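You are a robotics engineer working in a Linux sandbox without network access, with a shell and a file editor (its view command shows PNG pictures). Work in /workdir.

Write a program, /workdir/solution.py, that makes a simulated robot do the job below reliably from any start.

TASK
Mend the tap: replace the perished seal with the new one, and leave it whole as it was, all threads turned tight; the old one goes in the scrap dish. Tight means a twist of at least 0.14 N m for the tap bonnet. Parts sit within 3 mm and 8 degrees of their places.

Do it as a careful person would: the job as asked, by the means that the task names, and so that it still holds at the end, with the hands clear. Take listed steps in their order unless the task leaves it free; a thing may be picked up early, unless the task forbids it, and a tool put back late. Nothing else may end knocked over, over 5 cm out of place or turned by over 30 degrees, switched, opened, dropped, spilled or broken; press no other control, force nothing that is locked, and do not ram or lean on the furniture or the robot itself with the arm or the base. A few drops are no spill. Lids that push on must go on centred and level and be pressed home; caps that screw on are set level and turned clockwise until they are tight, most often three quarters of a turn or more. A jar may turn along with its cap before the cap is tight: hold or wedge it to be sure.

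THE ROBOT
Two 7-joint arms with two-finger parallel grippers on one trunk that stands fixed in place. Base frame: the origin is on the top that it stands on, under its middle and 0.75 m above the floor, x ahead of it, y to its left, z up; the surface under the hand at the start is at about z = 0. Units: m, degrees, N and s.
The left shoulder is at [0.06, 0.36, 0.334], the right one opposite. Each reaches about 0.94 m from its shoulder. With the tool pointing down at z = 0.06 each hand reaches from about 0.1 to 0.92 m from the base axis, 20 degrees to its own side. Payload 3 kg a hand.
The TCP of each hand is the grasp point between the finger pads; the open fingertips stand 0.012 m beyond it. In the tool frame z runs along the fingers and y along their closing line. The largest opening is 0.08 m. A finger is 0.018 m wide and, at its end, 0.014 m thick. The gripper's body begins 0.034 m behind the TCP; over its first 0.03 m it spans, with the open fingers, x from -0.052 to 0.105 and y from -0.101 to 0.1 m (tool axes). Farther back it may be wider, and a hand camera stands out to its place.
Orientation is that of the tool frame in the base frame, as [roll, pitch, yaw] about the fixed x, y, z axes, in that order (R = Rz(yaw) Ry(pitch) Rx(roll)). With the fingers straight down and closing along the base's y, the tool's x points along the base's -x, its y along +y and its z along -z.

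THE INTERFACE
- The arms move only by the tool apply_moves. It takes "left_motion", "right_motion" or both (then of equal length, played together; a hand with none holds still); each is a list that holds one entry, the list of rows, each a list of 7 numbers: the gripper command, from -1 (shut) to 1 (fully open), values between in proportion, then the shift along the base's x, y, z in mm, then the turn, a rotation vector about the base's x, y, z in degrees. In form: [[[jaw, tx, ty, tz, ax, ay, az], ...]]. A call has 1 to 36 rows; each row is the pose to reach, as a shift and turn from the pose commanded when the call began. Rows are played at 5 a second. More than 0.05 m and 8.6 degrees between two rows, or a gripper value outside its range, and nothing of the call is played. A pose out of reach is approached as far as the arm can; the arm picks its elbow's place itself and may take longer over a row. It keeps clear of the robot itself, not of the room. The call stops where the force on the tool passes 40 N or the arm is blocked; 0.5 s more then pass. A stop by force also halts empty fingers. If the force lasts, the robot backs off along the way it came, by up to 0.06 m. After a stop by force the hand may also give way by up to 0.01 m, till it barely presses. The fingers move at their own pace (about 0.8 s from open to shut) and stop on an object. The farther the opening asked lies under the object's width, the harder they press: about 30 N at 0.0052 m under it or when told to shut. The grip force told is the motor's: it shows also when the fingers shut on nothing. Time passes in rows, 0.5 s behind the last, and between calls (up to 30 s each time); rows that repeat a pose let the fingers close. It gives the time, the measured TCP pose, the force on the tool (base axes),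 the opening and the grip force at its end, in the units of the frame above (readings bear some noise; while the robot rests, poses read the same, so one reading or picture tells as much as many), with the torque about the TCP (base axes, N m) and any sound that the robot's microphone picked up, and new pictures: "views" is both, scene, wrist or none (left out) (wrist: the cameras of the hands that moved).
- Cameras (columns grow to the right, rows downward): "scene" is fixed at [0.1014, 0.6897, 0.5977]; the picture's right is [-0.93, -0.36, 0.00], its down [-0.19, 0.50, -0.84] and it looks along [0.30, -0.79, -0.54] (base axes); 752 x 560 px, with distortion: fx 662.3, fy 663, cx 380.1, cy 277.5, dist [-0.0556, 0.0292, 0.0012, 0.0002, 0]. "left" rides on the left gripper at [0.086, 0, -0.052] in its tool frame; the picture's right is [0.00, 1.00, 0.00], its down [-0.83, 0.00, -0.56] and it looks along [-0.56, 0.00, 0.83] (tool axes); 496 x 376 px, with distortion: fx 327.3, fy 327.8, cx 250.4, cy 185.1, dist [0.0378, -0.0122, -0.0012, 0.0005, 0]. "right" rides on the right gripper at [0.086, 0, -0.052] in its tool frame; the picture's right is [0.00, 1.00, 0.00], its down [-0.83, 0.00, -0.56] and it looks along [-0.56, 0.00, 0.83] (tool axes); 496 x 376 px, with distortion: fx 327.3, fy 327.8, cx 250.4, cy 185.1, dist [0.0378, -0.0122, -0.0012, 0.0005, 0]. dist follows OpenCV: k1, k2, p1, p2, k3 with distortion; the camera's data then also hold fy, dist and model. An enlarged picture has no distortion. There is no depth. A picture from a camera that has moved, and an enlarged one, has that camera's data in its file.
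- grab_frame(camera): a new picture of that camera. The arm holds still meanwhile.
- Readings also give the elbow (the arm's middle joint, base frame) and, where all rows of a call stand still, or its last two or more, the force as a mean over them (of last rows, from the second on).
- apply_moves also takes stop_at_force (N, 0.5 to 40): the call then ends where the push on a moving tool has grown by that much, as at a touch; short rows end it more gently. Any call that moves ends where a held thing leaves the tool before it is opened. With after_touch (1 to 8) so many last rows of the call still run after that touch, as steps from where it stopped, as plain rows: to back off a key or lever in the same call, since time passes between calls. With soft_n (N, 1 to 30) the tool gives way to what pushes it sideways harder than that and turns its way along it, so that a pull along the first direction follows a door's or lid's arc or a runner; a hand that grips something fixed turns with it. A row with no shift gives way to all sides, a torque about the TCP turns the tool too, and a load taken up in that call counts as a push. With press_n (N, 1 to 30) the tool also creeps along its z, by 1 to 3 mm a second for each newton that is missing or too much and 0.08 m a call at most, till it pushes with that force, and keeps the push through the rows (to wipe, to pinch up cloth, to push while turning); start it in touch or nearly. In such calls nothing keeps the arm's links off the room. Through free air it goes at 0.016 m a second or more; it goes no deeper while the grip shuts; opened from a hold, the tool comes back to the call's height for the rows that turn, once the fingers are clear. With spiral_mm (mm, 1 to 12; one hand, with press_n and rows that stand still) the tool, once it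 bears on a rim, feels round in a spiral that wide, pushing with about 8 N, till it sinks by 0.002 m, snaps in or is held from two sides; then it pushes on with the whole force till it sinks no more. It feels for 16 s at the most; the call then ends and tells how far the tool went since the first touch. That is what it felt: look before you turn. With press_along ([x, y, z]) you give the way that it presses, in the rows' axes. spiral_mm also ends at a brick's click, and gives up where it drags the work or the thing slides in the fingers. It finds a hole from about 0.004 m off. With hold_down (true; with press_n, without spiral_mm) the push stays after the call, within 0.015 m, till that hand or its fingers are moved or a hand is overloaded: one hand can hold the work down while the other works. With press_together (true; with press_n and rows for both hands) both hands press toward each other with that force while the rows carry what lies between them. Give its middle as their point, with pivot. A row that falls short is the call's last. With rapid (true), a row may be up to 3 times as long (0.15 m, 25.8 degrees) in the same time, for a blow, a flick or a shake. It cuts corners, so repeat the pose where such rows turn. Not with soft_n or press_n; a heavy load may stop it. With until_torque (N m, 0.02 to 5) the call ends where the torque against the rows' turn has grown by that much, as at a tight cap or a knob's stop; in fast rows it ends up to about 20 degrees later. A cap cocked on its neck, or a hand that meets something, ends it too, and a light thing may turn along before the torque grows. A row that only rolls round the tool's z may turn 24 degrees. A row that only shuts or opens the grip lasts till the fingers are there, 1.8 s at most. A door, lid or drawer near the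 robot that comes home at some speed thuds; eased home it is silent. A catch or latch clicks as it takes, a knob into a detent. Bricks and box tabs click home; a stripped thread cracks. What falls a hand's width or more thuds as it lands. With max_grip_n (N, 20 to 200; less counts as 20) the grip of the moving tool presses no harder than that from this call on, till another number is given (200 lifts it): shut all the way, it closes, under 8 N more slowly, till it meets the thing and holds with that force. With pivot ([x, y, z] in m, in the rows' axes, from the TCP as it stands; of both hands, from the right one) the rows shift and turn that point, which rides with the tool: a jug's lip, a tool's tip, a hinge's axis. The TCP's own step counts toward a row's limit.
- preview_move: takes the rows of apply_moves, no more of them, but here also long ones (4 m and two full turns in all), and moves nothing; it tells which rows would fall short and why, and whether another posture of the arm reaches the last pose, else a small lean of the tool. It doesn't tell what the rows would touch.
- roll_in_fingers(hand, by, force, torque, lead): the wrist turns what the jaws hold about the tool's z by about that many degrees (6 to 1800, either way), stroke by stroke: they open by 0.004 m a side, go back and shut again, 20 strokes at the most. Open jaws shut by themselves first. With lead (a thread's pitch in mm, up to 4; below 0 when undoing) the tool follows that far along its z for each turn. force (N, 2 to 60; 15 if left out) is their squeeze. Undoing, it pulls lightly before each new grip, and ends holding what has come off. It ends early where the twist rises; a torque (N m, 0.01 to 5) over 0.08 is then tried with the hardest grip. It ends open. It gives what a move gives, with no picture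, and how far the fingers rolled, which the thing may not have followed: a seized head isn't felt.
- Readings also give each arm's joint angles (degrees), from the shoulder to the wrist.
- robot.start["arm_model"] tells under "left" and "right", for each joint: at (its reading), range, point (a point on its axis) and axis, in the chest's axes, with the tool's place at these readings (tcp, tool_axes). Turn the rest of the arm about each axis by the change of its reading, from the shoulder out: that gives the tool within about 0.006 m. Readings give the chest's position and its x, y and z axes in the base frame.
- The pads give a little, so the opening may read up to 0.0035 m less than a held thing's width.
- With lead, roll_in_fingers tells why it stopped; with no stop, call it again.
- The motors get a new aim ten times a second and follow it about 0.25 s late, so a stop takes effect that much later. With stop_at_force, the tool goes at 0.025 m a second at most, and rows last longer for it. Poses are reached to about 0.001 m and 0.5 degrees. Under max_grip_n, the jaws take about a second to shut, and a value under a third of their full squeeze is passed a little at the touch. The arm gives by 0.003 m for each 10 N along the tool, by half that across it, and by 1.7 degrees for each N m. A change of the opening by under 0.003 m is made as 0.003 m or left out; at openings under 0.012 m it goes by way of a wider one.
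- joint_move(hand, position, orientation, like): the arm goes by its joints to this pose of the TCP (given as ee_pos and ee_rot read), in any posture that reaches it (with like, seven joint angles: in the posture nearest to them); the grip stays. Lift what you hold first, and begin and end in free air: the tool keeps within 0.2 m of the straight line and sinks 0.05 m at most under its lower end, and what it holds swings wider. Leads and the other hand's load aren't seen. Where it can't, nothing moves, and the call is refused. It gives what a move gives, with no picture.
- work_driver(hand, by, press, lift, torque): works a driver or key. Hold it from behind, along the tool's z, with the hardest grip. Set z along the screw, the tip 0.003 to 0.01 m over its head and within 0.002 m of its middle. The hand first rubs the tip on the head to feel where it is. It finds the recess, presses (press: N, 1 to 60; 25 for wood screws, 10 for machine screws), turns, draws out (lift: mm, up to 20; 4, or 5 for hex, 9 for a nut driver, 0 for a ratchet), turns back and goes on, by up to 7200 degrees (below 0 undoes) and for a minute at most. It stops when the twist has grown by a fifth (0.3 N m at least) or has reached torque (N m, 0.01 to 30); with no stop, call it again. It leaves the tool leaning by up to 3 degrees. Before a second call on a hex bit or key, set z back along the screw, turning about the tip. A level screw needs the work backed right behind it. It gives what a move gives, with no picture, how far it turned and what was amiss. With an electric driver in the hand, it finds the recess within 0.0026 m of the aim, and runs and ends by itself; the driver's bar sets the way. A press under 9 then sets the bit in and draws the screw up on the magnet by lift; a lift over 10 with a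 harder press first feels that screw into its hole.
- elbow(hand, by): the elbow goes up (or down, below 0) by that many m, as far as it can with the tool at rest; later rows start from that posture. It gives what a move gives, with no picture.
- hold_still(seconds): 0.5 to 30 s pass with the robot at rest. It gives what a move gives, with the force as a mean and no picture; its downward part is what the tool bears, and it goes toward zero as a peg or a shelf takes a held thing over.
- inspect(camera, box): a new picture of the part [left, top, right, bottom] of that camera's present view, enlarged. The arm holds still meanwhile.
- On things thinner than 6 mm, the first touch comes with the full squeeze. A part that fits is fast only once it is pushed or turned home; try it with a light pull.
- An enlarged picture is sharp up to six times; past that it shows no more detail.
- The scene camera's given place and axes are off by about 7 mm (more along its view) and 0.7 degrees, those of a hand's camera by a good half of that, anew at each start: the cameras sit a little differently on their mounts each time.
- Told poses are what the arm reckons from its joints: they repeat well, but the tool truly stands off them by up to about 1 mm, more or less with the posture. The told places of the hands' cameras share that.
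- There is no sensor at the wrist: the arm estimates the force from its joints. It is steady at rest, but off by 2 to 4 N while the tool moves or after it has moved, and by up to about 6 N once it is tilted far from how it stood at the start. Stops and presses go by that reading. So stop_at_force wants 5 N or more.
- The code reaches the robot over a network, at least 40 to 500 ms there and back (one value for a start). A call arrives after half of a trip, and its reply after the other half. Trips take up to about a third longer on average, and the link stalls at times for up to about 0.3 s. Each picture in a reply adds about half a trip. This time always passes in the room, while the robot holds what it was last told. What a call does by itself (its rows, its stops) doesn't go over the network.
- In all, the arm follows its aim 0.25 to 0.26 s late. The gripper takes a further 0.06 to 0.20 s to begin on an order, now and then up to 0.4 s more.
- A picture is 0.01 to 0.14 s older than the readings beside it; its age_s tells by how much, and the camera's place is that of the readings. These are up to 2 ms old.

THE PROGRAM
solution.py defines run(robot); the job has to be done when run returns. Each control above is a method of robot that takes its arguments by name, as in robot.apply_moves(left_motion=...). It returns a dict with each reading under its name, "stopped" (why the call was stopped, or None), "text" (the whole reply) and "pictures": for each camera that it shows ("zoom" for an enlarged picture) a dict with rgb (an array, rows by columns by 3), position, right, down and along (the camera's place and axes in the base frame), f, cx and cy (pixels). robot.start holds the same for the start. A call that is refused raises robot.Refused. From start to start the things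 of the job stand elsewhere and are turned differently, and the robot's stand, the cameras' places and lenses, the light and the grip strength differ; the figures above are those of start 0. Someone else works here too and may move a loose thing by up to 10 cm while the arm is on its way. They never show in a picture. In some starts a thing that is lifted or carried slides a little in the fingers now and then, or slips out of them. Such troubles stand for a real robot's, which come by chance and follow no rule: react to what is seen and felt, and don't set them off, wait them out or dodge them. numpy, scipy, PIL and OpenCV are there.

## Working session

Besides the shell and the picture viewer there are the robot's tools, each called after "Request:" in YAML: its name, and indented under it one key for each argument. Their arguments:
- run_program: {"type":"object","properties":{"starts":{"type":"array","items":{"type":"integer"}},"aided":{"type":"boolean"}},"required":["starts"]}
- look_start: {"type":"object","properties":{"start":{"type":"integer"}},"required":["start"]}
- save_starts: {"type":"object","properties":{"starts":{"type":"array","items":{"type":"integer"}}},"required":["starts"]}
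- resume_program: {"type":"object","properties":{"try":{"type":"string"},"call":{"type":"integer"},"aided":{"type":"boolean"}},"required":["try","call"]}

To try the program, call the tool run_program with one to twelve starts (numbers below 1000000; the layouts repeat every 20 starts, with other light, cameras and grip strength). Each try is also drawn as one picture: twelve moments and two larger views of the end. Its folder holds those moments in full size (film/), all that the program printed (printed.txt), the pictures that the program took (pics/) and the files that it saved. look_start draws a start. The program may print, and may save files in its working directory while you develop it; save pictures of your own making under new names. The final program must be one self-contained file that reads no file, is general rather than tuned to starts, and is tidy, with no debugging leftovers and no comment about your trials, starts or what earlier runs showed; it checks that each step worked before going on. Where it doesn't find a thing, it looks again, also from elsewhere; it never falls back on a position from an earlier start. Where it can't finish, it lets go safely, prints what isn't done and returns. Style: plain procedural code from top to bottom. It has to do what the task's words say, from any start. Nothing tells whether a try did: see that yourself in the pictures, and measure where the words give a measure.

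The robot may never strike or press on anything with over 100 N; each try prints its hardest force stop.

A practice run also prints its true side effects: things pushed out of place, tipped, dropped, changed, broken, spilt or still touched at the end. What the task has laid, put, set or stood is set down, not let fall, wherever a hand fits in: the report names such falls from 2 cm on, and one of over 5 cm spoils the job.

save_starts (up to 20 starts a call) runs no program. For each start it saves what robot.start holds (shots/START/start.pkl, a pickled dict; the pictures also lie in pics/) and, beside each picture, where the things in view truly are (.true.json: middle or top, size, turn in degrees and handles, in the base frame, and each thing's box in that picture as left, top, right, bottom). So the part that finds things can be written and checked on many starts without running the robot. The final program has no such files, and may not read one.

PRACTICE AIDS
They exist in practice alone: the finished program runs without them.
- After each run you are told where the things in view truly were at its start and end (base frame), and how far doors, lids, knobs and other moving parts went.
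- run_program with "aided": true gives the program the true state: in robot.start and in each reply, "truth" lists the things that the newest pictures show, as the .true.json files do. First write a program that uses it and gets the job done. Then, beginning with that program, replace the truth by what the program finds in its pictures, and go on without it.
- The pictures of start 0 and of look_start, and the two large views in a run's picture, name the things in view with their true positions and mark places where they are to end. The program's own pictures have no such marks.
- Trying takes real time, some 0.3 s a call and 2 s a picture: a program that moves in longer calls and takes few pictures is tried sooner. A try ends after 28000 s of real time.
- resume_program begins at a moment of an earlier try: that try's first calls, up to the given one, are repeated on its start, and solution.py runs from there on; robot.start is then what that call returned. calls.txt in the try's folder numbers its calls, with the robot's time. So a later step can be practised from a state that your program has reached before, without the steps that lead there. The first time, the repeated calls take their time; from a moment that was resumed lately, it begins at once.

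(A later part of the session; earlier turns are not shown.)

```bash
cd /workdir && sed -n 1,520p solution.py
```

```text
from itertools import product

import cv2
import numpy as np
from scipy.spatial import cKDTree
from scipy.spatial.transform import Rotation

HANDS = ("left", "right")
SIDE = {"left": 1, "right": -1}
OTHER = {"left": "right", "right": "left"}
X, Y, Z = np.eye(3)

arms = {}
world = {}


# ---------------------------------------------------------------- geometry

def unit(v):
    return v / max(np.linalg.norm(v), 1e-12)


def turn(axis, degrees=1.0):
    return cv2.Rodrigues(np.radians(degrees) * np.asarray(axis, float))[0]


def turn_between(a, b):
    """The rotation vector (degrees, base axes) that takes frame a to frame b."""
    return Rotation.from_matrix(b @ a.T).as_rotvec(degrees=True)


def wrap(angle, period=360):
    return (angle + period / 2) % period - period / 2


def heading(v):
    return np.degrees(np.arctan2(v[1], v[0]))


def downward(yaw, lean=0.0):
    """A tool frame with the fingers down; a positive lean raises the camera's side."""
    return turn(Z, yaw) @ turn(Y, lean) @ np.diag([-1.0, 1.0, -1.0])


def yaw_of(frame):
    return heading(frame[:, 1]) - 90


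def at_height(p, z):
    return np.array([p[0], p[1], z])


def tilt_of(frame):
    return np.degrees(np.arccos(np.clip(frame[2, 2], -1, 1)))


def apart(a, b):
    return np.linalg.norm((a - b)[..., :2], axis=-1)


def lattice(xs, ys, zs):
    return np.stack(np.meshgrid(xs, ys, zs), -1).reshape(-1, 3)


def ring(radius, heights, count=24):
    """Points round the z axis at one height or at several."""
    angles, zs = (a.ravel() for a in np.meshgrid(np.arange(count) * 2 * np.pi / count, heights))
    return np.column_stack([radius * np.cos(angles), radius * np.sin(angles), zs])


# ---------------------------------------------------------------- the arms

def chain(hand, joints):
    """The tool's place and frame, and each joint's point and axis, at these joint angles."""
    model = arms[hand]["model"]
    frame, origin, points, axes = np.eye(3), world["chest"], [], []
    for axis, point, angle in zip(model["axis"], model["point"], joints - model["at"]):
        points.append(origin + frame @ point)
        axes.append(frame @ axis)
        frame = frame @ turn(axis, angle)
        origin = points[-1] - frame @ point
    return origin + frame @ model["tcp"], frame @ model["tool_axes"].T, np.array(points), np.array(axes)


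def middle_yaw(hand, p):
    """The tool's yaw over p with the last joint in the middle of its range."""
    model = arms[hand]["model"]
    return heading(p - model["point"][0]) + SIDE[hand] * model["range"][6].mean()


def posture(hand, p, frame):
    """Elbow-up joint angles for a tool pose, and how far they are from a limit, a stretched arm, a flip of the wrist
    or the other arm's shoulder."""
    model = arms[hand]["model"]
    low, high = model["range"].T
    middle = (low + high) / 2
    joints = np.array([-SIDE[hand] * heading(p - model["point"][0]), 15, 0, 130, 0, 40,
                       middle[6] + SIDE[hand] * wrap(yaw_of(frame) - middle_yaw(hand, p))])
    freedom = np.array([1, 1, 0.3, 1, 1, 1, 1])
    for _ in range(30):
        tcp, tool, points, axes = chain(hand, joints)
        error = np.r_[p - tcp, 0.3 * np.radians(turn_between(tool, frame))]
        if np.linalg.norm(error) < 0.001:
            joints[6] = middle[6] + wrap(joints[6] - middle[6])
            room = apart(points[5], arms[OTHER[hand]]["model"]["point"][0]) - 0.23
            return joints, min(*(joints - low), *(high - joints), joints[3] - 30, 90 - abs(joints[4]), 500 * room)
        jacobian = np.vstack([np.cross(axes, tcp - points).T, 0.3 * axes.T]) * freedom
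        step = np.degrees(freedom * (jacobian.T @ np.linalg.solve(jacobian @ jacobian.T + 2e-4 * np.eye(6), error)))
        joints = joints + step * min(1, 20 / np.abs(step).max())
    return joints, -90.0


def take_in(reply):
    """Keep the readings of a reply."""
    for hand in HANDS:
        arms[hand].update(p=np.array(reply[hand + "_ee_pos"]),
                          frame=Rotation.from_euler("xyz", reply[hand + "_ee_rot"], degrees=True).as_matrix(),
                          force=np.array(reply[hand + "_ft_force"]), torque=np.array(reply[hand + "_wrist_torque"]),
                          opening=reply[hand + "_opening"], joints=np.array(reply[hand + "_joint angles"]))
    return reply


def track(arm, p, frame, touched, stopped):
    """Rows count from the commanded pose, which is not told: follow it from the last row and from the readings."""
    if touched:
        start, way = arm["aim"][0], unit(p - arm["aim"][0])
        p = start + way * (way @ (arm["p"] - start))
    elif stopped:
        p, frame = arm["p"], arm["frame"]
    elif arm["gap"] or arm["held"]:
        off, twist = arm["p"] - p, turn_between(frame, arm["frame"])
        p = p + off - unit(off) * min(0.75 * np.linalg.norm(off), 0.0006)
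        frame = turn(twist - unit(twist) * min(0.75 * np.linalg.norm(twist), 0.5)) @ frame
    arm["aim"] = p, frame


def play(robot, hand, poses, **options):
    """Take a hand through poses. True if a touch or a twist that the options watch for stopped it."""
    arm = arms[hand]
    for first in range(0, len(poses), 36):
        (p0, frame0), part = arm["aim"], poses[first:first + 36]
        rows = [[arm["gap"] / 0.04 - 1, *(1000 * (p - p0)).tolist(), *turn_between(frame0, frame).tolist()]
                for p, frame in part]
        reply = take_in(robot.apply_moves(**{hand + "_motion": [rows]}, **options))
        stopped, short = reply["stopped"] or "", "out of reach" in reply["text"]
        track(arm, *part[-1], "row's line" in reply["text"], stopped or short or "spiral_mm" in options)
        if arm["held"] and ("left the tool" in stopped or arm["opening"] < 0.003):
            name, arm["held"] = arm["held"]["name"], None
            world["last"][name] = arm["p"]
            raise RuntimeError(f"the {name} slipped out of the fingers")
        if short or (stopped and not options.keys() & {"stop_at_force", "until_torque", "soft_n", "spiral_mm"}):
            raise RuntimeError(f"the {hand} hand did not get through")
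        if stopped:
            return True
    return False


def line(hand, start, end, step):
    """Poses from start to end, eased at both ends, turning the way that the last joint allows."""
    (p0, frame0), (p1, frame1) = start, end
    yaw0, yaw1 = (middle_yaw(hand, p) + wrap(yaw_of(frame) - middle_yaw(hand, p)) for p, frame in (start, end))
    lean = turn_between(turn(Z, -yaw0) @ frame0, turn(Z, -yaw1) @ frame1)
    count = int(1.3 * max(np.linalg.norm(p1 - p0) / step, (abs(yaw1 - yaw0) + np.linalg.norm(lean)) / 8.4)) + 1
    shares = np.arange(1, count + 1) / count
    shares -= 0.3 * np.sin(2 * np.pi * shares) / (2 * np.pi)
    return [(p0 + s * (p1 - p0), turn(Z, yaw0 + s * (yaw1 - yaw0)) @ turn(lean, s) @ turn(Z, -yaw0) @ frame0)
            for s in shares]


def go(robot, hand, p, frame, step=0.012, **options):
    return play(robot, hand, line(hand, arms[hand]["aim"], (p, frame), step), **options)


def shift(robot, hand, by, step=0.012, **options):
    p, frame = arms[hand]["aim"]
    return go(robot, hand, p + by, frame, step, **options)


def jaws(robot, hand, gap, **options):
    arms[hand]["gap"] = float(min(gap, 0.08))
    play(robot, hand, [arms[hand]["aim"]] * (5 if gap == 0 else 2), **options)


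def begin(robot):
    world.clear()
    unseen = 9 * X, np.eye(3)
    world.update(chest=np.array(robot.start["chest position"]), tray=unseen, plate=unseen, dish=unseen, tap=unseen[0],
                 fence=np.zeros((0, 3)), bumps=np.zeros((0, 3)), parts={}, seated=set(), last={}, misses=[], balked=[],
                 wall=9.0, surveys=0, hand="left", trying=("left", *unseen))
    for hand in HANDS:
        arms[hand] = {"gap": 0.08, "held": None, "mount": (np.array([0.086, 0, -0.052]), turn(Y, -34.2) @ turn(Z, 90)),
                      "model": {key: np.array(value) for key, value in robot.start["arm_model"][hand].items()}}
    take_in(robot.start)
    for arm in arms.values():
        arm["aim"] = arm["p"], arm["frame"]


# ---------------------------------------------------------------- pictures

def view_of(hand, picture):
    """A picture with its lens and with the camera's pose, as the tool and the mount give it."""
    arm = arms[hand]
    view = {"hand": hand, "tool": (arm["p"], arm["frame"]), "rgb": picture["rgb"],
            "focal": np.array([picture["f"], picture.get("fy", picture["f"])]),
            "centre": np.array([picture["cx"], picture["cy"]]), "dist": np.array(picture.get("dist", np.zeros(5)))}
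    mount(view, *arm["mount"])
    return view


def mount(view, place, axes):
    """Take it that the view's camera sits on its tool at this place and with these axes."""
    p, frame = view["tool"]
    arms[view["hand"]]["mount"] = place, axes
    view.update(position=p + frame @ place, axes=frame @ axes)


def wide(robot, hand):
    return view_of(hand, robot.grab_frame(camera=hand)["pictures"][hand])


def zoom(robot, hand, p, radius):
    """An enlarged view of what lies round a point."""
    view = view_of(hand, robot.start["pictures"][hand])
    size = np.array(view["rgb"].shape[1::-1])
    half = size * min(0.5, radius * view["focal"][0] / max((p - view["position"]) @ view["axes"][:, 2], 0.05) / size[1])
    centre = np.clip(project(view, p), half, size - half)
    box = np.r_[centre - half, centre + half].astype(int).tolist()
    return view_of(hand, robot.inspect(camera=hand, box=box)["pictures"]["zoom"])


def project(view, points):
    local = (points - view["position"]) @ view["axes"]
    depth = np.maximum(local[..., 2], 1e-3)
    x, y = local[..., 0] / depth, local[..., 1] / depth
    k1, k2, p1, p2, k3 = view["dist"]
    r2 = np.minimum(x * x + y * y, 1.5)
    gain = 1 + r2 * (k1 + r2 * (k2 + r2 * k3)) + np.clip(2 * p1 * y + 2 * p2 * x, -0.1, 0.1)
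    return view["centre"] + view["focal"] * np.stack([x * gain + p2 * r2, y * gain + p1 * r2], -1)


def on_level(view, pixel, z):
    """The point at height z that a pixel shows."""
    bent = (np.asarray(pixel, float) - view["centre"]) / view["focal"]
    ray = view["axes"] @ np.r_[cv2.undistortPoints(bent.reshape(1, 1, 2), np.eye(3), view["dist"]).ravel(), 1]
    return view["position"] + ray * (z - view["position"][2]) / min(ray[2], -0.01)


def tints(view, blur=1.0):
    """Log red/green, log blue/green and log brightness."""
    red, green, blue = cv2.split(np.log(cv2.GaussianBlur(view["rgb"].astype(np.float32), (0, 0), blur) + 4))
    cast = arms[view["hand"]].get("cast", (0, 0))
    return np.dstack([red - green - cast[0], blue - green - cast[1], green]).astype(np.float32)


def coloured(tint, colour):
    red, blue = tint[..., 0], tint[..., 1]
    if colour == "green":
        return (red < -0.17) & (blue < -0.08)
    if colour == "grey":
        return (np.abs(red) < 0.15) & (np.abs(blue) < 0.13)
    if colour == "blue":
        return (blue - red > 0.45) & (blue > 0.05)
    if colour == "brown":
        return (red - blue > 0.6) & (blue < -0.42)
    return (red > 0.5) & (blue > -0.2)


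def blobs(mask, least):
    """The mask's connected patches, largest first."""
    count, labels, stats, _ = cv2.connectedComponentsWithStats(mask.astype(np.uint8))
    return [labels == i for i in sorted(range(1, count), key=lambda i: -stats[i, 4]) if stats[i, 4] >= least]


def disc(size):
    return cv2.getStructuringElement(cv2.MORPH_ELLIPSE, (size, size))


def opened(mask, size):
    return cv2.morphologyEx(mask.astype(np.uint8), cv2.MORPH_OPEN, disc(size)) > 0


def middle_of(mask):
    return np.argwhere(mask).mean(0)[::-1]


# ---------------------------------------------------------------- fitting shapes to edges

def strokes(starts, ends, spacing=0.0015):
    """Points along straight edges, each with the edge's direction."""
    rows = [np.zeros((0, 6))]
    for a, b in zip(starts, ends):
        count = int(np.linalg.norm(b - a) / spacing + 0.7)
        shares = (np.arange(count)[:, None] + 0.5) / max(count, 1)
        rows.append(np.hstack([a + shares * (b - a), np.tile(unit(b - a), (count, 1))]))
    return np.vstack(rows)


def lathe(profile, block=None, core=()):
    """A turned shape from its (radius, height) profile in mm, perhaps with a convex block's corners
    or with a core that hides edges but has none."""
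    section = np.zeros((480, 160), np.uint8)
    cv2.fillPoly(section, [np.round(5 * np.array([*profile, *core]) + (0, 100)).astype(np.int32)], 1)
    section = cv2.erode(section, np.ones((3, 3), np.uint8))
    return {"profile": np.array(profile) / 1000, "section": section, "block": block}


def outline(shape, eye):
    """The shape's edges that an eye sees, as rows of point and direction, all in the shape's frame."""
    if "edges" in shape:
        return shape["edges"]
    rows, bearing = [], np.arctan2(eye[1], eye[0])
    for (r0, s0), (r1, s1) in zip(shape["profile"], shape["profile"][1:]):
        a = bearing + np.linspace(0, 2 * np.pi, int(r0 / 0.00024), endpoint=False)
        rows.append(np.column_stack([r0 * np.cos(a), r0 * np.sin(a), s0 + 0 * a, -np.sin(a), np.cos(a), 0 * a]))
        grazing = (r0 + (r1 - r0) / (s1 - s0) * (eye[2] - s0)) / np.hypot(*eye[:2]) if s1 > s0 else 1
        if abs(grazing) < 1:
            ways = [np.array([np.cos(a), np.sin(a), 0]) for a in bearing + np.arccos(grazing) * np.array([-1, 1])]
            rows.append(strokes([r0 * way + s0 * Z for way in ways], [r1 * way + s1 * Z for way in ways]))
    rows = np.vstack(rows)
    if shape["block"] is not None:
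        across = np.linalg.svd(eye[None])[2][1:]
        flat, others = (((p - eye) @ across.T / ((p - eye) @ eye)[:, None]).astype(np.float32)
                        for p in (shape["block"], rows[:, :3]))
        rim = cv2.convexHull(flat, returnPoints=False).ravel()
        sides, offsets = flat[np.roll(rim, 1)] - flat[rim], others[:, None] - flat[rim]
        covered = (sides[:, 0] * offsets[..., 1] < sides[:, 1] * offsets[..., 0]).all(1)
        rows = np.vstack([rows[~covered], strokes(shape["block"][rim], shape["block"][np.roll(rim, 1)], 0.001)])
    to_eye = (eye - rows[:, None, :3]) / np.linalg.norm(eye)
    rays = rows[:, None, :3] + np.geomspace(0.0006, 0.06, 26)[:, None] * to_eye
    heights = np.clip(np.round(5000 * rays[..., 2] + 100), 0, 479).astype(int)
    radii = np.clip(np.round(5000 * np.hypot(rays[..., 0], rays[..., 1])), 0, 159).astype(int)
    return rows[~shape["section"][heights, radii].any(1)]


def trace(view, shape, p, frame):
    """The shape's outline in a view: its points, their normals in the picture and the pixels to a metre."""
    rows = outline(shape, (view["position"] - p) @ frame)
    points = p + rows[:, :3] @ frame.T
    along = project(view, points + 1e-4 * rows[:, 3:] @ frame.T) - project(view, points)
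    normals = along[:, ::-1] * (1, -1) / (np.linalg.norm(along, axis=1, keepdims=True) + 1e-9)
    return points, normals, view["focal"][0] / max((points.mean(0) - view["position"]) @ view["axes"][:, 2], 0.02)


def contrast(view, pixels, ways, blur):
    """How much the colour changes across these pixels along these ways."""
    if blur not in view:
        view[blur] = np.log(cv2.GaussianBlur(view["rgb"].astype(np.float32), (0, 0), blur) + 60)
    ahead, behind = (cv2.remap(view[blur], (pixels + sign * blur * ways).astype(np.float32), None, cv2.INTER_LINEAR,
                               borderValue=(np.nan,) * 3) for sign in (1, -1))
    return np.nan_to_num(np.linalg.norm(ahead - behind, axis=-1))


def match_edges(view, shape, p, frame, shifts):
    """The score and the place of the shift that lays the shape's outline best on edges."""
    points, normals, scale = trace(view, shape, p, frame)
    points, normals = points[::1 + len(points) // 150], normals[::1 + len(points) // 150]
    pixels = project(view, points + shifts[:, None])
    blur = float(np.clip(round(0.001 * scale) / 2, 1, 3))
    across, along = (contrast(view, pixels, ways, blur) for ways in (normals, normals[:, ::-1] * (1, -1)))
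    edge = np.maximum(across - along, 0)
    scores = (edge / (edge + 0.08)).mean(1)
    return scores.max(), p + shifts[scores.argmax()]


def fit(sights, p, frame, slack, first=None, axes=None):
    """Settle a pose on the edges in some (view, shape) pairs; slack is how far it may shift (m) and turn (degrees)
    in its own axes. Returns the pose and the share of the outline that found an edge."""
    def posed(change):
        return p + axes @ change[:3], turn(axes @ change[3:]) @ frame

    slack, axes = np.array(slack), frame if axes is None else axes
    change = np.r_[np.zeros(3) if first is None else (first - p) @ axes, np.zeros(3)]
    for reach in (0.0012, 0.001, 0.0008, 0.0006, 0.0005, 0.0004, 0.0004):
        slopes, gaps, weights = [], [], []
        for view, shape in sights:
            points, normals, scale = trace(view, shape, *posed(change))
            pixels = project(view, points)
            width = max(reach * scale, 1.0)
            steps = np.linspace(-2.5 * width, 2.5 * width, 41)
            edge = contrast(view, pixels + steps[:, None, None] * normals, normals, 1.2)
            peaks = edge[1:-1] * (edge[1:-1] >= edge[:-2]) * (edge[1:-1] > edge[2:])
            nearest = (peaks * np.exp(-0.5 * (steps[1:-1, None] / width) ** 2)).argmax(0)
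            gap, strength = steps[1:-1][nearest], peaks[nearest, np.arange(len(points))]
            local = (points - posed(change)[0]) @ posed(change)[1]
            nudged = [posed(change + 0.01 * nudge) for nudge in np.diag(slack)]
            moves = np.array([((project(view, q + local @ f.T) - pixels) * normals).sum(1) for q, f in nudged])
            slopes.append(moves.T * 100 / scale)
            gaps.append(gap / scale)
            weights.append(strength ** 2 / (strength ** 2 + 0.06 ** 2) / (1 + (1.5 * gap / width) ** 4))
        slopes, gaps, weights = np.vstack(slopes), np.concatenate(gaps), np.concatenate(weights)
        pull = slopes.T * weights / 0.0005 ** 2
        change = change + slack * np.linalg.solve(pull @ slopes + np.eye(6), pull @ gaps - change / slack)
    return (*posed(change), weights.mean())


def find_level(view, shape, p, yaws, reach, step):
    """The score and the pose of a shape that stands level at p's height, within reach of p."""
    steps = np.arange(-reach, reach + 1e-4, step)
    (score, p), frame = max(((match_edges(view, shape, p, turn(Z, yaw), lattice(steps, steps, [0])), turn(Z, yaw))
                             for yaw in yaws), key=lambda found: found[0][0])
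    for _ in range(2):
        p, frame, _ = fit([(view, shape)], p, frame, [0.01, 0.01, 1e-5, 0.01, 0.01, 5 if len(yaws) > 1 else 0.01])
    return score, (p, frame)


def finger_edges(opening):
    """Where the dark pads meet the fingers, in the tool frame."""
    half, back, tip = 0.0087, -0.0049, 0.0091
    starts, ends = [], []
    for side in (1, -1):
        inner, outer = side * (opening / 2 + 0.003), side * (opening / 2 + 0.0098)
        starts += [(half, outer, back + 0.001), (half - 0.001, outer, back), (half, inner, tip)]
        ends += [(half, outer, tip - 0.001), (0.001 - half, outer, back), (half, outer - side * 0.001, tip)]
    return {"edges": strokes(np.array(starts), np.array(ends), 0.0005)}


def calibrate(view):
    """Correct the camera's mount so that it shows the fingers where they are."""
    arm = arms[view["hand"]]
    fingers = finger_edges(arm["opening"])
    steps = np.linspace(-0.009, 0.009, 19)
    first = match_edges(view, fingers, arm["p"], arm["frame"], lattice(steps, steps, steps))[1]
    p, frame, found = fit([(view, fingers)], arm["p"], arm["frame"], [0.005] * 3 + [0.4] * 3, first)
    if found > 0.45:
        arm["calibrated"] = True
        mount(view, (view["position"] - p) @ frame, frame.T @ view["axes"])


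def true_up(view, shape, p, frame):
    """Swing the camera's mount about the fingers till a far view shows a shape where it was found from close by."""
    score, (seen, _) = find_level(view, shape, p, [heading(frame[:, 0])], 0.012, 0.001)
    if score > 0.38:
        swing = turn(np.degrees(np.cross(*(unit((q - view["tool"][0]) @ view["tool"][1]) for q in (seen, p)))))
        mount(view, *(swing @ old for old in arms[view["hand"]]["mount"]))


# ---------------------------------------------------------------- reading the bench

TRAY_Z, DISH_Z, PLATE_Z, NECK_Z = 0.005, 0.009, 0.017, 0.075
RIMS = {"tray": (0.52, 0.24, 0.015), "plate": (0.14, 0.115, PLATE_Z), "dish": (0.1, 0.08, 0.026)}
LEAFLET_DEPTH = 0.215
TRAY_TINT = np.array([-0.32, -0.225])
CELL = 0.002
GRID = np.dstack(np.meshgrid(np.arange(0.02, 0.58, CELL), np.arange(-0.56, 0.56, CELL), [TRAY_Z], indexing="ij"))


def rim_of(name, inward=0.0):
    """The top edge of the tray, the stand's plate or the dish, in its own frame; x is its short way."""
    length, width, z = RIMS[name]
    corners = np.array([(1, 1, 1), (-1, 1, 1), (-1, -1, 1), (1, -1, 1)]) * (width / 2 - inward, length / 2 - inward, z)
    return strokes(corners, np.roll(corners, 1, 0), 0.005)


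def inset(name, points):
    """How far points lie inside that edge."""
    p, frame = world[name]
    return (np.array(RIMS[name][1::-1]) / 2 - np.abs(((points - p) @ frame)[..., :2])).min(-1)


def floor_at(points):
    """The height of what a part would rest on at these points."""
    within = [inset(name, points) > 0 for name in ("plate", "dish", "tray")]
    return np.select(within, [PLATE_Z, DISH_Z, TRAY_Z], 0.0)[()]


def before_leaflet(points):
    return points[..., 0] < np.interp(points[..., 1], world["fence"][:, 1], world["fence"][:, 0])


def find_rim(views, name, p, yaws):
    """Look for that edge near p and note where it is. False if it does not show."""
    view = min(views, key=lambda view: apart(view["position"], p))
    score, pose = find_level(view, {"edges": rim_of(name)}, at_height(p, 0), yaws, 0.03, 0.002)
    if score > 0.4:
        world[name] = pose
    return score > 0.4


def set_tap(p):
    """Note where the tap's axis is; its stand and the parts in it go with it."""
    frame = world["plate"][1]
    world.update(tap=at_height(p, 0), plate=(at_height(p, 0) + 0.0075 * frame[:, 0], frame))
    for name in world["seated"]:
        world["parts"][name] = seat(name), np.eye(3)


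def plan_of(views):
    """The tints of the bench from above, each cell from the camera most nearly over it, and its uneven cells."""
    plan, nearest = np.full(GRID.shape, np.nan, np.float32), np.full(GRID.shape[:2], np.inf)
    rough = np.zeros(GRID.shape[:2], bool)
    for view in views:
        pixels = project(view, GRID).astype(np.float32)
        height, width = view["rgb"].shape[:2]
        distance = np.linalg.norm(GRID - view["position"], axis=-1)
        better = (pixels > 1).all(-1) & (pixels < (width - 2, 0.75 * height)).all(-1) & (distance < nearest)
        seen = cv2.remap(tints(view, 0.8), pixels, None, cv2.INTER_LINEAR, borderMode=cv2.BORDER_REPLICATE)
        dips = cv2.morphologyEx(seen[..., 2], cv2.MORPH_BLACKHAT, np.ones((9, 9), np.uint8))
        plan[better], nearest[better], rough[better] = seen[better], distance[better], dips[better] > 0.11
    return plan, rough


def read_bench(views):
    """Find the tray, the tap, the dish and the leaflet, with the wall behind it, in overhead views.
    False if one is missing."""
    for view in views:
        tint = tints(view)
        green = (tint[..., 0] < -0.22) & (tint[..., 1] < 0)
        if "cast" not in arms[view["hand"]] and green.sum() > 1000:
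            arms[view["hand"]]["cast"] = np.median(tint[green][:, :2], 0) - TRAY_TINT
    plan, rough = plan_of(views)
    trays, grey = blobs(opened(coloured(plan, "green"), 3), 0.03 / CELL ** 2), coloured(plan, "grey")
    if not trays:
        return False
    centre, size, angle = cv2.minAreaRect((1000 * GRID[trays[0]][:, :2]).astype(np.float32))
    world["tray"] = np.r_[centre, 0] / 1000, turn(Z, angle + 90 * (size[0] > size[1]))
    paper = opened(grey & (inset("tray", GRID) < -0.004) & (GRID[..., 0] > world["tray"][0][0]), 5)
    paper[-1] = True
    paper = blobs(paper | (np.isnan(plan[..., 0]) & (GRID[..., 0] > 0.4)), 1)[0]
    world["fence"] = GRID[paper.argmax(0), np.arange(GRID.shape[1])][::6]
    world["wall"] = world["fence"][np.abs(world["fence"][:, 1] - world["tray"][0][1]) < 0.25, 0].min() + LEAFLET_DEPTH
```

```bash
cd /workdir && sed -n 520,1000p solution.py
```

```text
    world["wall"] = world["fence"][np.abs(world["fence"][:, 1] - world["tray"][0][1]) < 0.25, 0].min() + LEAFLET_DEPTH
    grey &= ~np.maximum.accumulate(paper) & (inset("tray", GRID) > -0.12)
    grey &= np.all([apart(GRID, arm["model"]["point"][0]) > 0.12 for arm in arms.values()], 0)
    for name, side in (("plate", 0.115), ("dish", 0.08)):
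        cover = cv2.blur(grey.astype(np.float32), (int(side / CELL),) * 2)
        if not find_rim(views, name, GRID.reshape(-1, 3)[cover.argmax()], range(-90, 90, 3)):
            return False
        grey &= inset(name, GRID) < -0.015
    tap = world["plate"][0] - 0.0075 * world["plate"][1][:, 0]
    set_tap(tap if apart(tap, world["tap"]) > 0.012 else world["tap"])
    rough &= trays[0] & (inset("tray", GRID) > 0.012) & (inset("plate", GRID) < -0.01) & (inset("dish", GRID) < -0.015)
    if not world["last"]:
        world["bumps"] = GRID[rough] + 0.008 * Z
    return True


# ---------------------------------------------------------------- finding the parts

def rounded(corners, radius):
    ball = lattice(*[np.linspace(-1, 1, 4)] * 3)
    return (corners[:, None] + radius * ball / np.linalg.norm(ball, axis=1, keepdims=True)).reshape(-1, 3)


HANDLE = np.vstack([lattice([-x, x], [-3, 3], [s]) for x, s in ((6.8, 46.2), (10, 68.5), (8.8, 70.5))]) / 1000
BONNET = lathe([(0, 0), (18.2, 0), (18.3, 21.6), (13.3, 31), (9.1, 34), (9.1, 44.2), (0, 44.2)],
               block=rounded(HANDLE, 0.0015))
SEAL = lathe([(0, 0), (7, 0), (10, 4.2), (10, 12), (4, 12), (4, 45), (3, 46), (0, 46)])
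STEM = lathe([(0, 22), (4, 22), (4, 45), (3, 46), (0, 46)])
SPRING = lathe([(0, 0), (7, 0), (7, 22), (0, 22)])
WIRE = np.array([turn(Z, 360 * t) @ (0.00585, 0, np.interp(t, [0, 1, 6, 7], [0.001, 0.0021, 0.0209, 0.022]))
                 for t in np.linspace(0, 7, 141)])
NECK = lathe([(0, -0.6), (17.6, -0.6), (17.6, 5.5), (13.5, 5.5), (13.5, 17.4), (10.5, 17.4), (10.5, 11)],
             core=[(7.5, 11), (7.5, 40), (0, 40)])

# How far a part may slide down in the fingers and still be held.
SLIDE = 0.022

# Along a part, from its foot: mark is the middle of its coloured piece, grip is where the TCP goes when it stands
# and holds are where it may go when it lies. seat is the height of its foot in the tap.
PARTS = {"bonnet": dict(shape=BONNET, colour="red", height=0.072, seat=0.081,
                        mark=0.058, grip=0.06, holds=(0.024, 0.06)),
         "spring": dict(shape=SPRING, colour=None, height=0.022, seat=0.087,
                        mark=0.011, grip=0.021, holds=(0.018,)),
         "old seal": dict(shape=SEAL, colour="brown", height=0.046, seat=NECK_Z,
                          mark=0.017, grip=0.033, holds=(0.008, 0.033)),
         "new seal": dict(shape=SEAL, colour="blue", height=0.046, seat=NECK_Z,
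                          mark=0.007, grip=0.033, holds=(0.033, 0.008))}


def skin(name, p, frame):
    """Points all over a part."""
    corners = np.insert(PARTS[name]["shape"]["profile"], 1, 0, axis=1)
    flank = np.vstack([strokes(corners[1:-2], corners[2:-1], 0.005)[:, :3], corners])
    points = [flank @ turn(Z, angle).T for angle in range(0, 360, 30)]
    if name == "bonnet":
        points.append(lattice([-1, 0, 1], [-0.0045, 0.0045], np.linspace(0.047, 0.072, 6)))
        points[-1][:, 0] *= 0.16 * points[-1][:, 2]
    return p + np.vstack(points) @ frame.T


def middle(name, pose):
    return pose[0] + pose[1][:, 2] * PARTS[name]["height"] / 2


def seat(name):
    return at_height(world["tap"], PARTS[name]["seat"])


def on_tap(pose):
    return apart(pose[0], world["tap"]) < 0.025 and pose[0][2] > 0.06


def marks(view, name):
    """Pixels where the part may be, the likeliest first: patches of its colour, or for the spring, of fine wire."""
    height, width = view["rgb"].shape[:2]
    scale = view["focal"][0] / np.linalg.norm(on_level(view, (width / 2, height / 2), 0.02) - view["position"])
    if name != "spring":
        mask = coloured(tints(view), PARTS[name]["colour"])
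        return [middle_of(patch) for patch in blobs(opened(mask, max(1, int(0.0015 * scale))), (0.007 * scale) ** 2)]
    light = np.log(cv2.GaussianBlur(view["rgb"].astype(np.float32).mean(2), (0, 0), max(0.6, 0.00025 * scale)) + 20)
    pitch = disc(int(0.004 * scale) | 1)
    wiry = cv2.morphologyEx(light, cv2.MORPH_CLOSE, pitch) - cv2.morphologyEx(light, cv2.MORPH_OPEN, pitch)
    wiry = cv2.GaussianBlur(np.minimum(wiry, 0.6), (0, 0), 0.0045 * scale)
    peaks = (wiry >= cv2.dilate(wiry, np.ones((int(0.025 * scale) | 1,) * 2))) & (wiry > 0.08)
    return list(np.argwhere(peaks)[np.argsort(-wiry[peaks]), ::-1])


def grain(light, scale):
    """Where fine lines run in a grey picture, bright or dark, and which way."""
    light = cv2.GaussianBlur(light, (0, 0), max(0.00035 * scale, 0.6))
    xx, yy, xy = (cv2.Sobel(light, -1, *order) * (0.001 * scale) ** 2 for order in ((2, 0), (0, 2), (1, 1)))
    lines = np.dstack([xx * xx + yy * yy + 2 * xy * xy, xx * xx - yy * yy, 2 * xy * (xx + yy)])
    lines = cv2.GaussianBlur(lines, (0, 0), 0.0003 * scale)
    lines = lines / (lines[..., :1] + 1) * (0.8, 1, 1)
    return np.pad(lines[1:-1, 1:-1], ((1, 1), (1, 1), (0, 0))).astype(np.float32)


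def match_wire(view, p, frame, slack):
    """The score and the place, at most slack away, at which the spring's wire best explains the fine lines."""
    scale = view["focal"][0] / np.clip((p - view["position"]) @ view["axes"][:, 2], 0.05, 1)
    if "grain" not in view:
        view["grain"] = grain(np.log(view["rgb"][..., ::2].mean(2) + 30), scale)
    centre, half, reach = p + 0.011 * frame[:, 2], int(0.016 * scale), int(slack * scale)
    pixel = project(view, centre)
    patch = cv2.getRectSubPix(view["grain"], (2 * (half + reach) + 1,) * 2, np.clip(pixel, 0, 1000).tolist())
    best = (0, p)
    for spin in range(0, 360, 60):
        drawn = np.zeros((2 * half + 1,) * 2, np.uint8)
        path = np.round(16 * (project(view, p + WIRE @ (frame @ turn(Z, spin)).T) - pixel + half)).astype(np.int32)
        cv2.polylines(drawn, [path], False, 255, max(1, round(0.0008 * scale)), cv2.LINE_AA, 4)
        scores = cv2.matchTemplate(patch, grain(drawn / 500, scale), cv2.TM_CCOEFF_NORMED) - 0.2
        _, score, _, corner = cv2.minMaxLoc(scores)
        if score > best[0]:
            best = score, p + on_level(view, pixel + corner - reach, centre[2]) - centre
    return best


def attitudes(name):
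    """The ways in which a part may lie, the commoner ones first, each lot with its handicap."""
    def lot(tilts, spin=90, step=7, full=360):
        return [turn(Z, way) @ turn(Y, tilt) @ turn(Z, spin) for way in range(0, full, step) for tilt in tilts]

    if name == "spring":
        return [(0, [np.eye(3), *lot([90], step=10, full=180)]), (0.12, lot([30, 60], step=20))]
    if name == "bonnet":
        return [(0, lot([0], step=12, full=180)), (0.01, lot([100]) + lot([91], spin=0)),
                (0.05, lot([15, 35, 60, 78, 90, 112]))]
    return [(0, [np.eye(3)]), (0.01, lot([100])), (0.05, lot([15, 35, 60, 78, 90, 112, 128, 145]))]


def lay(view, name, pixel, frame):
    """The score and the place of a part in this attitude, with its mark near this pixel."""
    part = PARTS[name]
    rise = -skin(name, -part["mark"] * frame[:, 2], frame)[:, 2].min()
    ground = on_level(view, pixel, TRAY_Z + rise)
    floors = {floor_at(on_level(view, pixel, z + rise)) for z in (0, PLATE_Z)}
    if apart(on_level(view, pixel, part["seat"] + rise), world["tap"]) < 0.025:
        floors.add(part["seat"])
    places = [on_level(view, pixel, floor + rise) - part["mark"] * frame[:, 2] for floor in floors]
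    if name == "spring":
        return max((match_wire(view, p, frame, 0.009) for p in places), key=lambda found: found[0])
    steps, depths = np.linspace(-0.004, 0.004, 9), [-0.005, 0, 0.005, 0.011] if view["position"][2] < 0.3 else [0]
    shifts = lattice(steps, steps, depths) @ np.vstack([view["axes"].T[:2], unit(view["position"] - ground)])
    return max((match_edges(view, part["shape"], p, frame, shifts) for p in places), key=lambda found: found[0])


def sight(views, name, near):
    """How well these views show the part near a point, and its pose there (None if they do not)."""
    seen = []
    for view in views:
        offs = [(apart(on_level(view, pixel, near[2]), near), *pixel) for pixel in marks(view, name)[:5]]
        if offs and min(offs)[0] < 0.06:
            seen.append((view, np.array(min(offs)[1:])))
    best, pose, clearest = 0.24, None, None
    for handicap, frames in attitudes(name) if seen else []:
        for frame in frames:
            scores, places = zip(*(lay(view, name, pixel, frame) for view, pixel in seen))
            tipped = name in world["parts"] and abs(tilt_of(frame) - tilt_of(world["parts"][name][1])) > 45
            score = (np.mean(scores) + max(scores)) / 2 - handicap - 0.03 * tipped
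            if score > best:
                best, pose, clearest = score, (places[np.argmax(scores)], frame), seen[np.argmax(scores)][0]
        if best > 0.54:
            break
    if pose is None or name == "spring":
        return best, pose
    sights, upright = [(clearest, PARTS[name]["shape"])], tilt_of(pose[1]) < 1
    slack = [0.01, 0.01, 0.004 if clearest["position"][2] < 0.3 else 1e-5, *[0.01 if upright else 3] * 2, 5]
    for _ in range(2):
        pose = fit(sights, *pose, slack, axes=np.eye(3))[:2]
    if upright and abs(floor_at(pose[0]) - pose[0][2]) < 0.0025:
        foot = on_level(clearest, project(clearest, pose[0]), floor_at(pose[0]))
        pose = fit(sights, foot, pose[1], [0.01, 0.01, 1e-5, 0.01, 0.01, 5])[:2]
    return best, pose


def find_tap(view):
    """Note where a close view shows the tap, by its bonnet or, when that is off, by its neck."""
    whole = "bonnet" in world["seated"]
    if whole:
        score, pose = find_level(view, BONNET, seat("bonnet"), range(0, 180, 10), 0.016, 0.0008)
    else:
        score, pose = find_level(view, NECK, at_height(world["tap"], NECK_Z), [0], 0.014, 0.0005)
    if score < 0.36:
        raise RuntimeError("the tap is not where it was")
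    set_tap(pose[0])
    if whole:
        world["parts"]["bonnet"] = pose


def sample(view, points):
    pixels = project(view, points).astype(np.float32)
    return cv2.remap(tints(view), pixels.reshape(1, -1, 2), None, cv2.INTER_LINEAR).reshape(points.shape)


def shows_in_tap(view, name):
    """Whether a close view shows the spring's coils or a seal's colour in the tap."""
    p = seat(name)
    if name == "spring":
        front = 0.006 * unit(at_height(view["position"] - p, 0))
        column = p + lattice([0], [0], np.linspace(0.008, 0.02, 25))
        light = sample(view, np.array([column + turn(Z, angle) @ front for angle in (-15, 0, 15)]))[..., 2]
        ripple = np.abs(light[:, 3:] - light[:, :-3]).mean()
        return ripple > 0.125
    stem, head, rim = (coloured(sample(view, p + ring(radius, height)), PARTS[name]["colour"]).mean()
                       for radius, height in ((0.002, 0.043), (0.008, 0.012), (0.0135, 0.018)))
    return stem + head > 0.08 and rim < 0.22


def carried(held, p, frame):
    """The pose of a held part when the tool is at this pose."""
    return p + frame @ held["p"], frame @ held["frame"]


def carrier(held, foot, frame):
    """The tool pose that holds a part in this pose."""
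    tool = frame @ held["frame"].T
    return foot - tool @ held["p"], tool


def has_slid(robot, hand):
    """See how the bonnet or a seal hangs in the fingers. True if it has slid.
    A bonnet that has slid is held too weakly to be fitted."""
    arm, held = arms[hand], arms[hand]["held"]
    if held["name"] == "spring" or held["kind"][0] != "straight":
        return False
    tool, (foot, frame) = arm["frame"], carried(held, arm["p"], arm["frame"])
    view = zoom(robot, hand, (arm["p"] + foot) / 2 - 0.007 * Z, 0.042)
    drops = np.arange(-0.005, SLIDE + 0.005, 0.0008)
    if held["name"] == "bonnet":
        score, p = match_edges(view, BONNET, foot, frame, lattice(np.linspace(-0.004, 0.004, 11), [0], drops) @ tool.T)
        p = fit([(view, BONNET)], p, frame, [0.002, 0.0005, 0.002, 0.01, 0.01, 1], axes=tool)[0]
    else:
        squeezed = tool @ np.diag([1, 0.85, 1]) @ held["frame"]
        score, p = match_edges(view, SEAL, foot, squeezed, drops[:, None] * tool[:, 2])
    slid = score > 0.25 and np.linalg.norm(p - foot) > 0.003
    if slid and held["name"] == "bonnet":
        held["kind"] = ("slid",)
    elif slid or (score > 0.35 and held["name"] == "bonnet"):
        held["p"] = (p - arm["p"]) @ tool
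    return slid


# ---------------------------------------------------------------- planning

# The fingertips, the fingers, the gripper's body, the box on its back, its camera (two) and the wrist in the tool
# frame: x from and to, half of y (the fingers' grows with the opening), z from and to, and the room that each wants.
BOXES = np.array([(-9, 9, 14, -10, 12, 5), (-11, 11, 25, -34, -10, 6),
                  (-22, 22, 101, -110, -34, 12), (-52, -22, 16, -110, -45, 10),
                  (65, 89, 16, -60, -43, 10), (30, 106, 16, -110, -57, 12), (-65, 65, 65, -300, -100, 30)]) / 1000

# Points on the tap with its bracket, on the pole between the arms and on an arm's shoulder.
TAP = np.vstack([lattice([0.044, 0.05], np.linspace(-0.033, 0.033, 10), np.linspace(0.021, 0.093, 10)),
                 ring(0.008, np.linspace(0.02, 0.075, 9), 8) @ turn(Y, 90).T + 0.068 * Z,
                 ring(0.007, [0.034, 0.042], 8), ring(0.013, [0.05, 0.093], 12),
                 ring(0.018, [0.057, 0.069, 0.081], 16)])
POLE = np.vstack([ring(0.05, np.linspace(0, 0.6, 21), 12), ring(0.05, [0.05, 0.08, 0.11], 12) + 0.05 * X])
SHOULDER = np.vstack([ring(0.11, np.linspace(0, 0.21, 8)),
                      *(ring(0.09, np.linspace(0.24, 0.42, 7), 16) + y * Y for y in (-0.045, 0.045))])
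TOO_HARD = 25


def rest(hand):
    return np.array([0.4, SIDE[hand] * 0.56, 0.42]), downward(0)


def handiest(p):
    return max(HANDS, key=lambda hand: posture(hand, at_height(p, 0.1), downward(middle_yaw(hand, p)))[1])


def obstacles(but=None):
    """Points on all that stands about, but for one part."""
    points = [POLE, world["tap"] + TAP @ world["plate"][1].T, world["bumps"][::2]]
    points += [SHOULDER + arm["model"]["point"][0] for arm in arms.values()]
    points += [world[name][0] + rim_of(name, inward)[:, :3] @ world[name][1].T
               for name in RIMS for inward in (0, 0.004)]
    points += [world["fence"] + (0.5 * z, 0, z) for z in np.linspace(0, 0.265, 14)]
    return np.vstack(points + [skin(name, *pose) for name, pose in world["parts"].items() if name != but])


def bounds(gap):
    half = BOXES[:, 2] + gap / 2 * (np.arange(len(BOXES)) < 2)
    return np.column_stack([BOXES[:, 0], -half, BOXES[:, 3]]), np.column_stack([BOXES[:, 1], half, BOXES[:, 4]])


def clearances(points, p, frame, gap):
    """How near the points come to each of the gripper's boxes."""
    low, high = bounds(gap)
    local = (points - p) @ frame
    local = local[(np.abs(local[:, :2]) < 0.16).all(1) & (local[:, 2] < 0.04), None]
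    gaps = np.maximum(low - local, local - high)
    return (np.linalg.norm(np.maximum(gaps, 0), axis=-1) + np.minimum(gaps.max(-1), 0)).min(0, initial=0.1)


def pinch(shares):
    """The cost of having only these shares of the room that one should have."""
    return np.sum(10 * np.maximum(1 - shares, 0) ** 3 + 0.2 * np.maximum(1 - shares / 3, 0))


def strain(hand, points, p, frame, gap, spare=0.0, limit=TOO_HARD):
    """How hard a pose is: near 0 with room all round and the joints far from their limits, 10 where something touches.
    Past the limit, the joints are not looked into."""
    low, high = bounds(gap)
    corners = p + (low[:, None] + (high - low)[:, None] * lattice([0, 1], [0, 1], [0, 1])) @ frame.T
    in_room = np.minimum(corners[..., 2] - floor_at(corners) + 0.003, world["wall"] - corners[..., 0]).min(1)
    cost = pinch((np.minimum(clearances(points, p, frame, gap), in_room) - spare) / BOXES[:, 5])
    return cost + (pinch(posture(hand, p, frame)[1] / 20) if cost < limit else 0)


def route(hand, end):
    """Poses that take a hand and its load to a pose: straight if that is clear, else over the top or by the middle."""
    arm, points = arms[hand], obstacles()
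    start, tree, best = arm["aim"], cKDTree(points), (np.inf, None)
    step = 0.025 if arm["held"] else 0.04

    def cost(pose):
        load = skin(arm["held"]["name"], *carried(arm["held"], *pose)) if arm["held"] else pose[0]
        room = tree.query(np.vstack([load, load - SLIDE * Z * bool(arm["held"])]))[0].min()
        return strain(hand, points, *pose, max(arm["gap"], arm["opening"]), 0.012) + pinch(room / 0.02)

    top, enough = max(start[0][2], end[0][2]), max(cost(start), cost(end)) + 0.4
    for via in ([], [(np.array([0.35, 0, 0.27]), downward(-SIDE[hand] * 30))]):
        for z in (0, 0.24) if via else (0, min(top, 0.24), min(top + 0.04, 0.28), 0.24):
            over_start, over_end = ((at_height(p, max(p[2], z)), frame) for p, frame in (start, end))
            stops = [start, over_start, *via, over_end, end]
            poses = [pose for a, b in zip(stops, stops[1:]) for pose in line(hand, a, b, step)]
            best = min(best, (max(map(cost, poses)), poses), key=lambda way: way[0])
            if best[0] < enough:
                return best[1]
    return best[1]


def off_floor(p, frame):
    """This place of the tool, raised if need be so that the fingertips just clear what is under them."""
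    return at_height(p, max(p[2], floor_at(p) + 0.0015 - 0.012 * frame[2, 2] + 0.009 * abs(frame[2, 0])))


def grasp_of(name, pose, p, frame, kind, cost):
    """A grasp at this tool pose, with the opening that it needs and how the part then sits in the tool."""
    points = skin(name, *pose)
    local = (points - p) @ frame
    beyond = np.maximum(np.abs(local[:, 0]) - 0.011, local[:, 2] - 0.013)
    between = local[beyond <= max(beyond.min(), 0), 1]
    p = p + frame[:, 1] * (between.max() + between.min()) / 2
    cost += pinch(clearances(points, p, frame, 0)[2:] / 0.003) + pinch((0.08 - np.ptp(between)) / 0.012)
    cost += TOO_HARD * (beyond.min() > -0.005)
    return {"name": name, "pose": (p, frame), "p": (pose[0] - p) @ frame, "frame": frame.T @ pose[1],
            "kind": kind, "cost": cost, "width": np.ptp(between), "gap": min(np.ptp(between) + 0.016, 0.08)}


def grasps(name):
    """The ways to take a part. The kinds: straight from above, slanting, across a lying part,
    and loose for just moving a lying part."""
    part, (foot, frame) = PARTS[name], world["parts"][name]
    if tilt_of(frame) < 45:
        for lean in [0] if on_tap((foot, frame)) else [0, 20, -20, 40]:
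            for spin in range(0, 360, 180 if name == "bonnet" else 15):
                yield grasp_of(name, (foot, frame), foot + part["grip"] * frame[:, 2], frame @ downward(spin, lean),
                               ("slanting" if lean else "straight", lean), abs(lean) / 100)
        return
    other_way = foot + part["height"] * frame[:, 2], frame @ turn(Y, 180)
    for foot, frame in [(foot, frame)] + [other_way] * (name == "spring"):
        for spin, lean in product(range(0, 360, 15), (50, 40, 20, 0, -25, -33)):
            tool = downward(heading(frame[:, 2]) + spin, lean)
            edgewise = 0.013 * unit(at_height(tool[:, 0], 0))
            offsets = [0 * Z, 0.008 * Z, 0.016 * Z, edgewise, -edgewise]
            for (rank, along), offset in product(enumerate(part["holds"]), offsets):
                p, cost = off_floor(foot + along * frame[:, 2] + offset, tool), 0.7 * rank + abs(lean) / 100
                if spin % 180 == 0 and not offset.any():
                    yield grasp_of(name, (foot, frame), p, tool, ("across", lean, spin, along), cost)
                elif offset[2] < 0.01 or (name == "bonnet" and not rank):
                    cost += 2 + 3 * abs(np.sin(np.radians(2 * spin))) + 150 * np.linalg.norm(offset)
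                    yield grasp_of(name, (foot, frame), p, tool, ("loose", lean), cost)


def free_spots(name, hands, room):
    """A few places for a part, on or next to the tray, that these hands reach and that have this much room round them,
    each with its cost."""
    others = [at_height(pose[0], 0.05) for other, pose in world["parts"].items() if other != name]
    points = np.vstack([obstacles(name), *others])
    cells = GRID[::6, ::6].reshape(-1, 3)
    cells = np.column_stack([cells[:, :2], floor_at(cells)])
    inside = inset("tray", cells)
    cells = cells[(cells[:, 2] <= TRAY_Z) & (np.abs(inside) > 0.03) & (inside > -0.12) & (np.abs(cells[:, 1]) < 0.42)
                  & before_leaflet(cells)]
    low, tall = (cKDTree(points[points[:, 2] > z, :2]).query(cells[:, :2])[0] for z in (0, 0.035))
    reach = np.array([apart(cells, arms[hand]["model"]["point"][0]) for hand in hands])
    shares = np.array([low / 0.045, tall / room, (reach.min(0) - 0.26) / 0.1, (0.86 - reach.max(0)) / 0.14])
    costs = 4 * np.maximum(1 - shares, 0).sum(0) + 3 * apart(cells, world["tap"]) + 1.0 * (cells[:, 2] == 0)
    spots = []
    for _ in range(7):
        spots.append((cells[costs.argmin()], costs.min()))
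        costs = costs + 10 * (apart(cells, spots[-1][0]) < 0.4 * room)
    return spots


def balked(hand, p, frame):
    """A cost for poses like those that have already failed."""
    return 3 * sum(hand == who and np.linalg.norm(p - q) < 0.02 and np.linalg.norm(frame - f) < 0.6
                   for who, q, f in world["balked"])


def access(hand, points, p, frame, gap, limit):
    """How hard it is to come to a pose along the fingers, or to leave it that way."""
    cost = balked(hand, p, frame)
    for back in (0, 0.05):
        cost += strain(hand, points, p - back * frame[:, 2], frame, gap, limit=limit - cost) if cost < limit else 0
    return cost


def berths(name, spots, attitude):
    """The poses in which a part, tilted as this frame is, rests on these spots, each with the spot's cost."""
    centre = at_height(middle(name, (0, attitude)), skin(name, 0, attitude)[:, 2].min())
    return [(cost, spot - turn(Z, yaw) @ centre, turn(Z, yaw) @ attitude)
            for spot, cost in spots for yaw in range(0, 360, 15)]


def placing(hand, held, points, choices, limit):
    """The cost and the tool pose of the easiest way to set a held part in one of these berths."""
    name, tree, best = held["name"], cKDTree(points), (limit, None)
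    for cost, foot, frame in sorted(choices, key=lambda berth: berth[0]):
        if cost >= best[0]:
            break
        p, tool = carrier(held, foot, frame)
        cost += abs(wrap(yaw_of(tool) - yaw_of(held["pose"][1]))) / 1000
        cost += access(hand, points, p, tool, held["gap"], best[0] - cost)
        if cost < best[0] and not on_tap((foot, frame)):
            cost += pinch(tree.query(skin(name, foot, frame))[0].min() / 0.01)
        best = min(best, (cost, (p, tool)), key=lambda option: option[0])
    return best


def standing(hand, held):
    """The berths in which a lying part, held across, is so nearly upright that it settles on its foot."""
    attitude, spots = held["pose"][1] @ held["frame"], free_spots(held["name"], {hand}, 0.18)
    frames = {left: turn(unit(np.cross(attitude[:, 2], Z)), tilt_of(attitude) - left) @ attitude for left in (6, 14)}
    return [(cost + left / 8, *pose) for left, frame in frames.items() if tilt_of(-frame @ held["frame"].T) < 60
            for cost, *pose in berths(held["name"], spots, frame)]


def beds(name, goal, points):
    """The berths in which a lying part may be laid, with the cost of standing it up from there if need be."""
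    kinds = [("across", lean, spin, PARTS[name]["holds"][0]) for lean, spin in ((50, 0), (-33, 180)) if goal == "tap"]
    raising = {grasp["kind"]: grasp for grasp in grasps(name) if grasp["kind"] in kinds}
    ways = [(grasp["cost"] + placing(hand, grasp, points, standing(hand, grasp), TOO_HARD)[0], hand, grasp)
            for grasp in raising.values() for hand in HANDS]
    found = []
    for cost, *pose in berths(name, free_spots(name, HANDS, 0.18), world["parts"][name][1]):
        onward = [later + access(hand, points, *carrier(grasp, *pose), grasp["gap"], 15) for later, hand, grasp in ways]
        found.append((cost + min(onward, default=0), *pose))
    return found


def destination(hand, held, goal, points, limit=np.inf):
    """Where a hand had best take a part that is to reach a goal: the cost, the tool pose and the name of that place."""
    name, kind = held["name"], held["kind"][0]
    upright = kind in ("straight", "slanting", "slid")
    attitude = np.eye(3) if upright else held["pose"][1] @ held["frame"]
    ways = []
    if goal == "tap" and kind == "straight" and (name != "bonnet" or hand == handiest(world["tap"])):
        ways.append((0, "tap", berths(name, [(seat(name) + 0.035 * Z, 0)], attitude)))
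    if goal == "tap" and kind == "across":
        ways.append((4, "aside", standing(hand, held)))
    if goal == "dish":
        p, frame = world["dish"]
        spots = [(at_height(p + y * frame[:, 1], DISH_Z), 30 * abs(y)) for y in (0, -0.022, 0.022)]
        ways.append((0, "dish", berths(name, spots, attitude)))
    if upright:
        hands = {hand, handiest(world["dish"][0] if goal == "dish" else world["tap"])}
        ways.append((5 * (goal != "aside"), "aside", berths(name, free_spots(name, hands, 0.12), attitude)))
    else:
        ways.append((8 * (goal != "aside"), "aside", held["beds"]))
    best = (limit, None, None)
    for extra, place, choices in ways:
        cost, pose = placing(hand, held, points, choices, best[0] - extra)
        best = best if pose is None else (cost + extra, pose, place)
    return best


def easiest(name, goal):
    """The hand and the grasp for the easiest move that brings a part nearer to its goal, or None for both."""
    points, options = obstacles(name), {}
```

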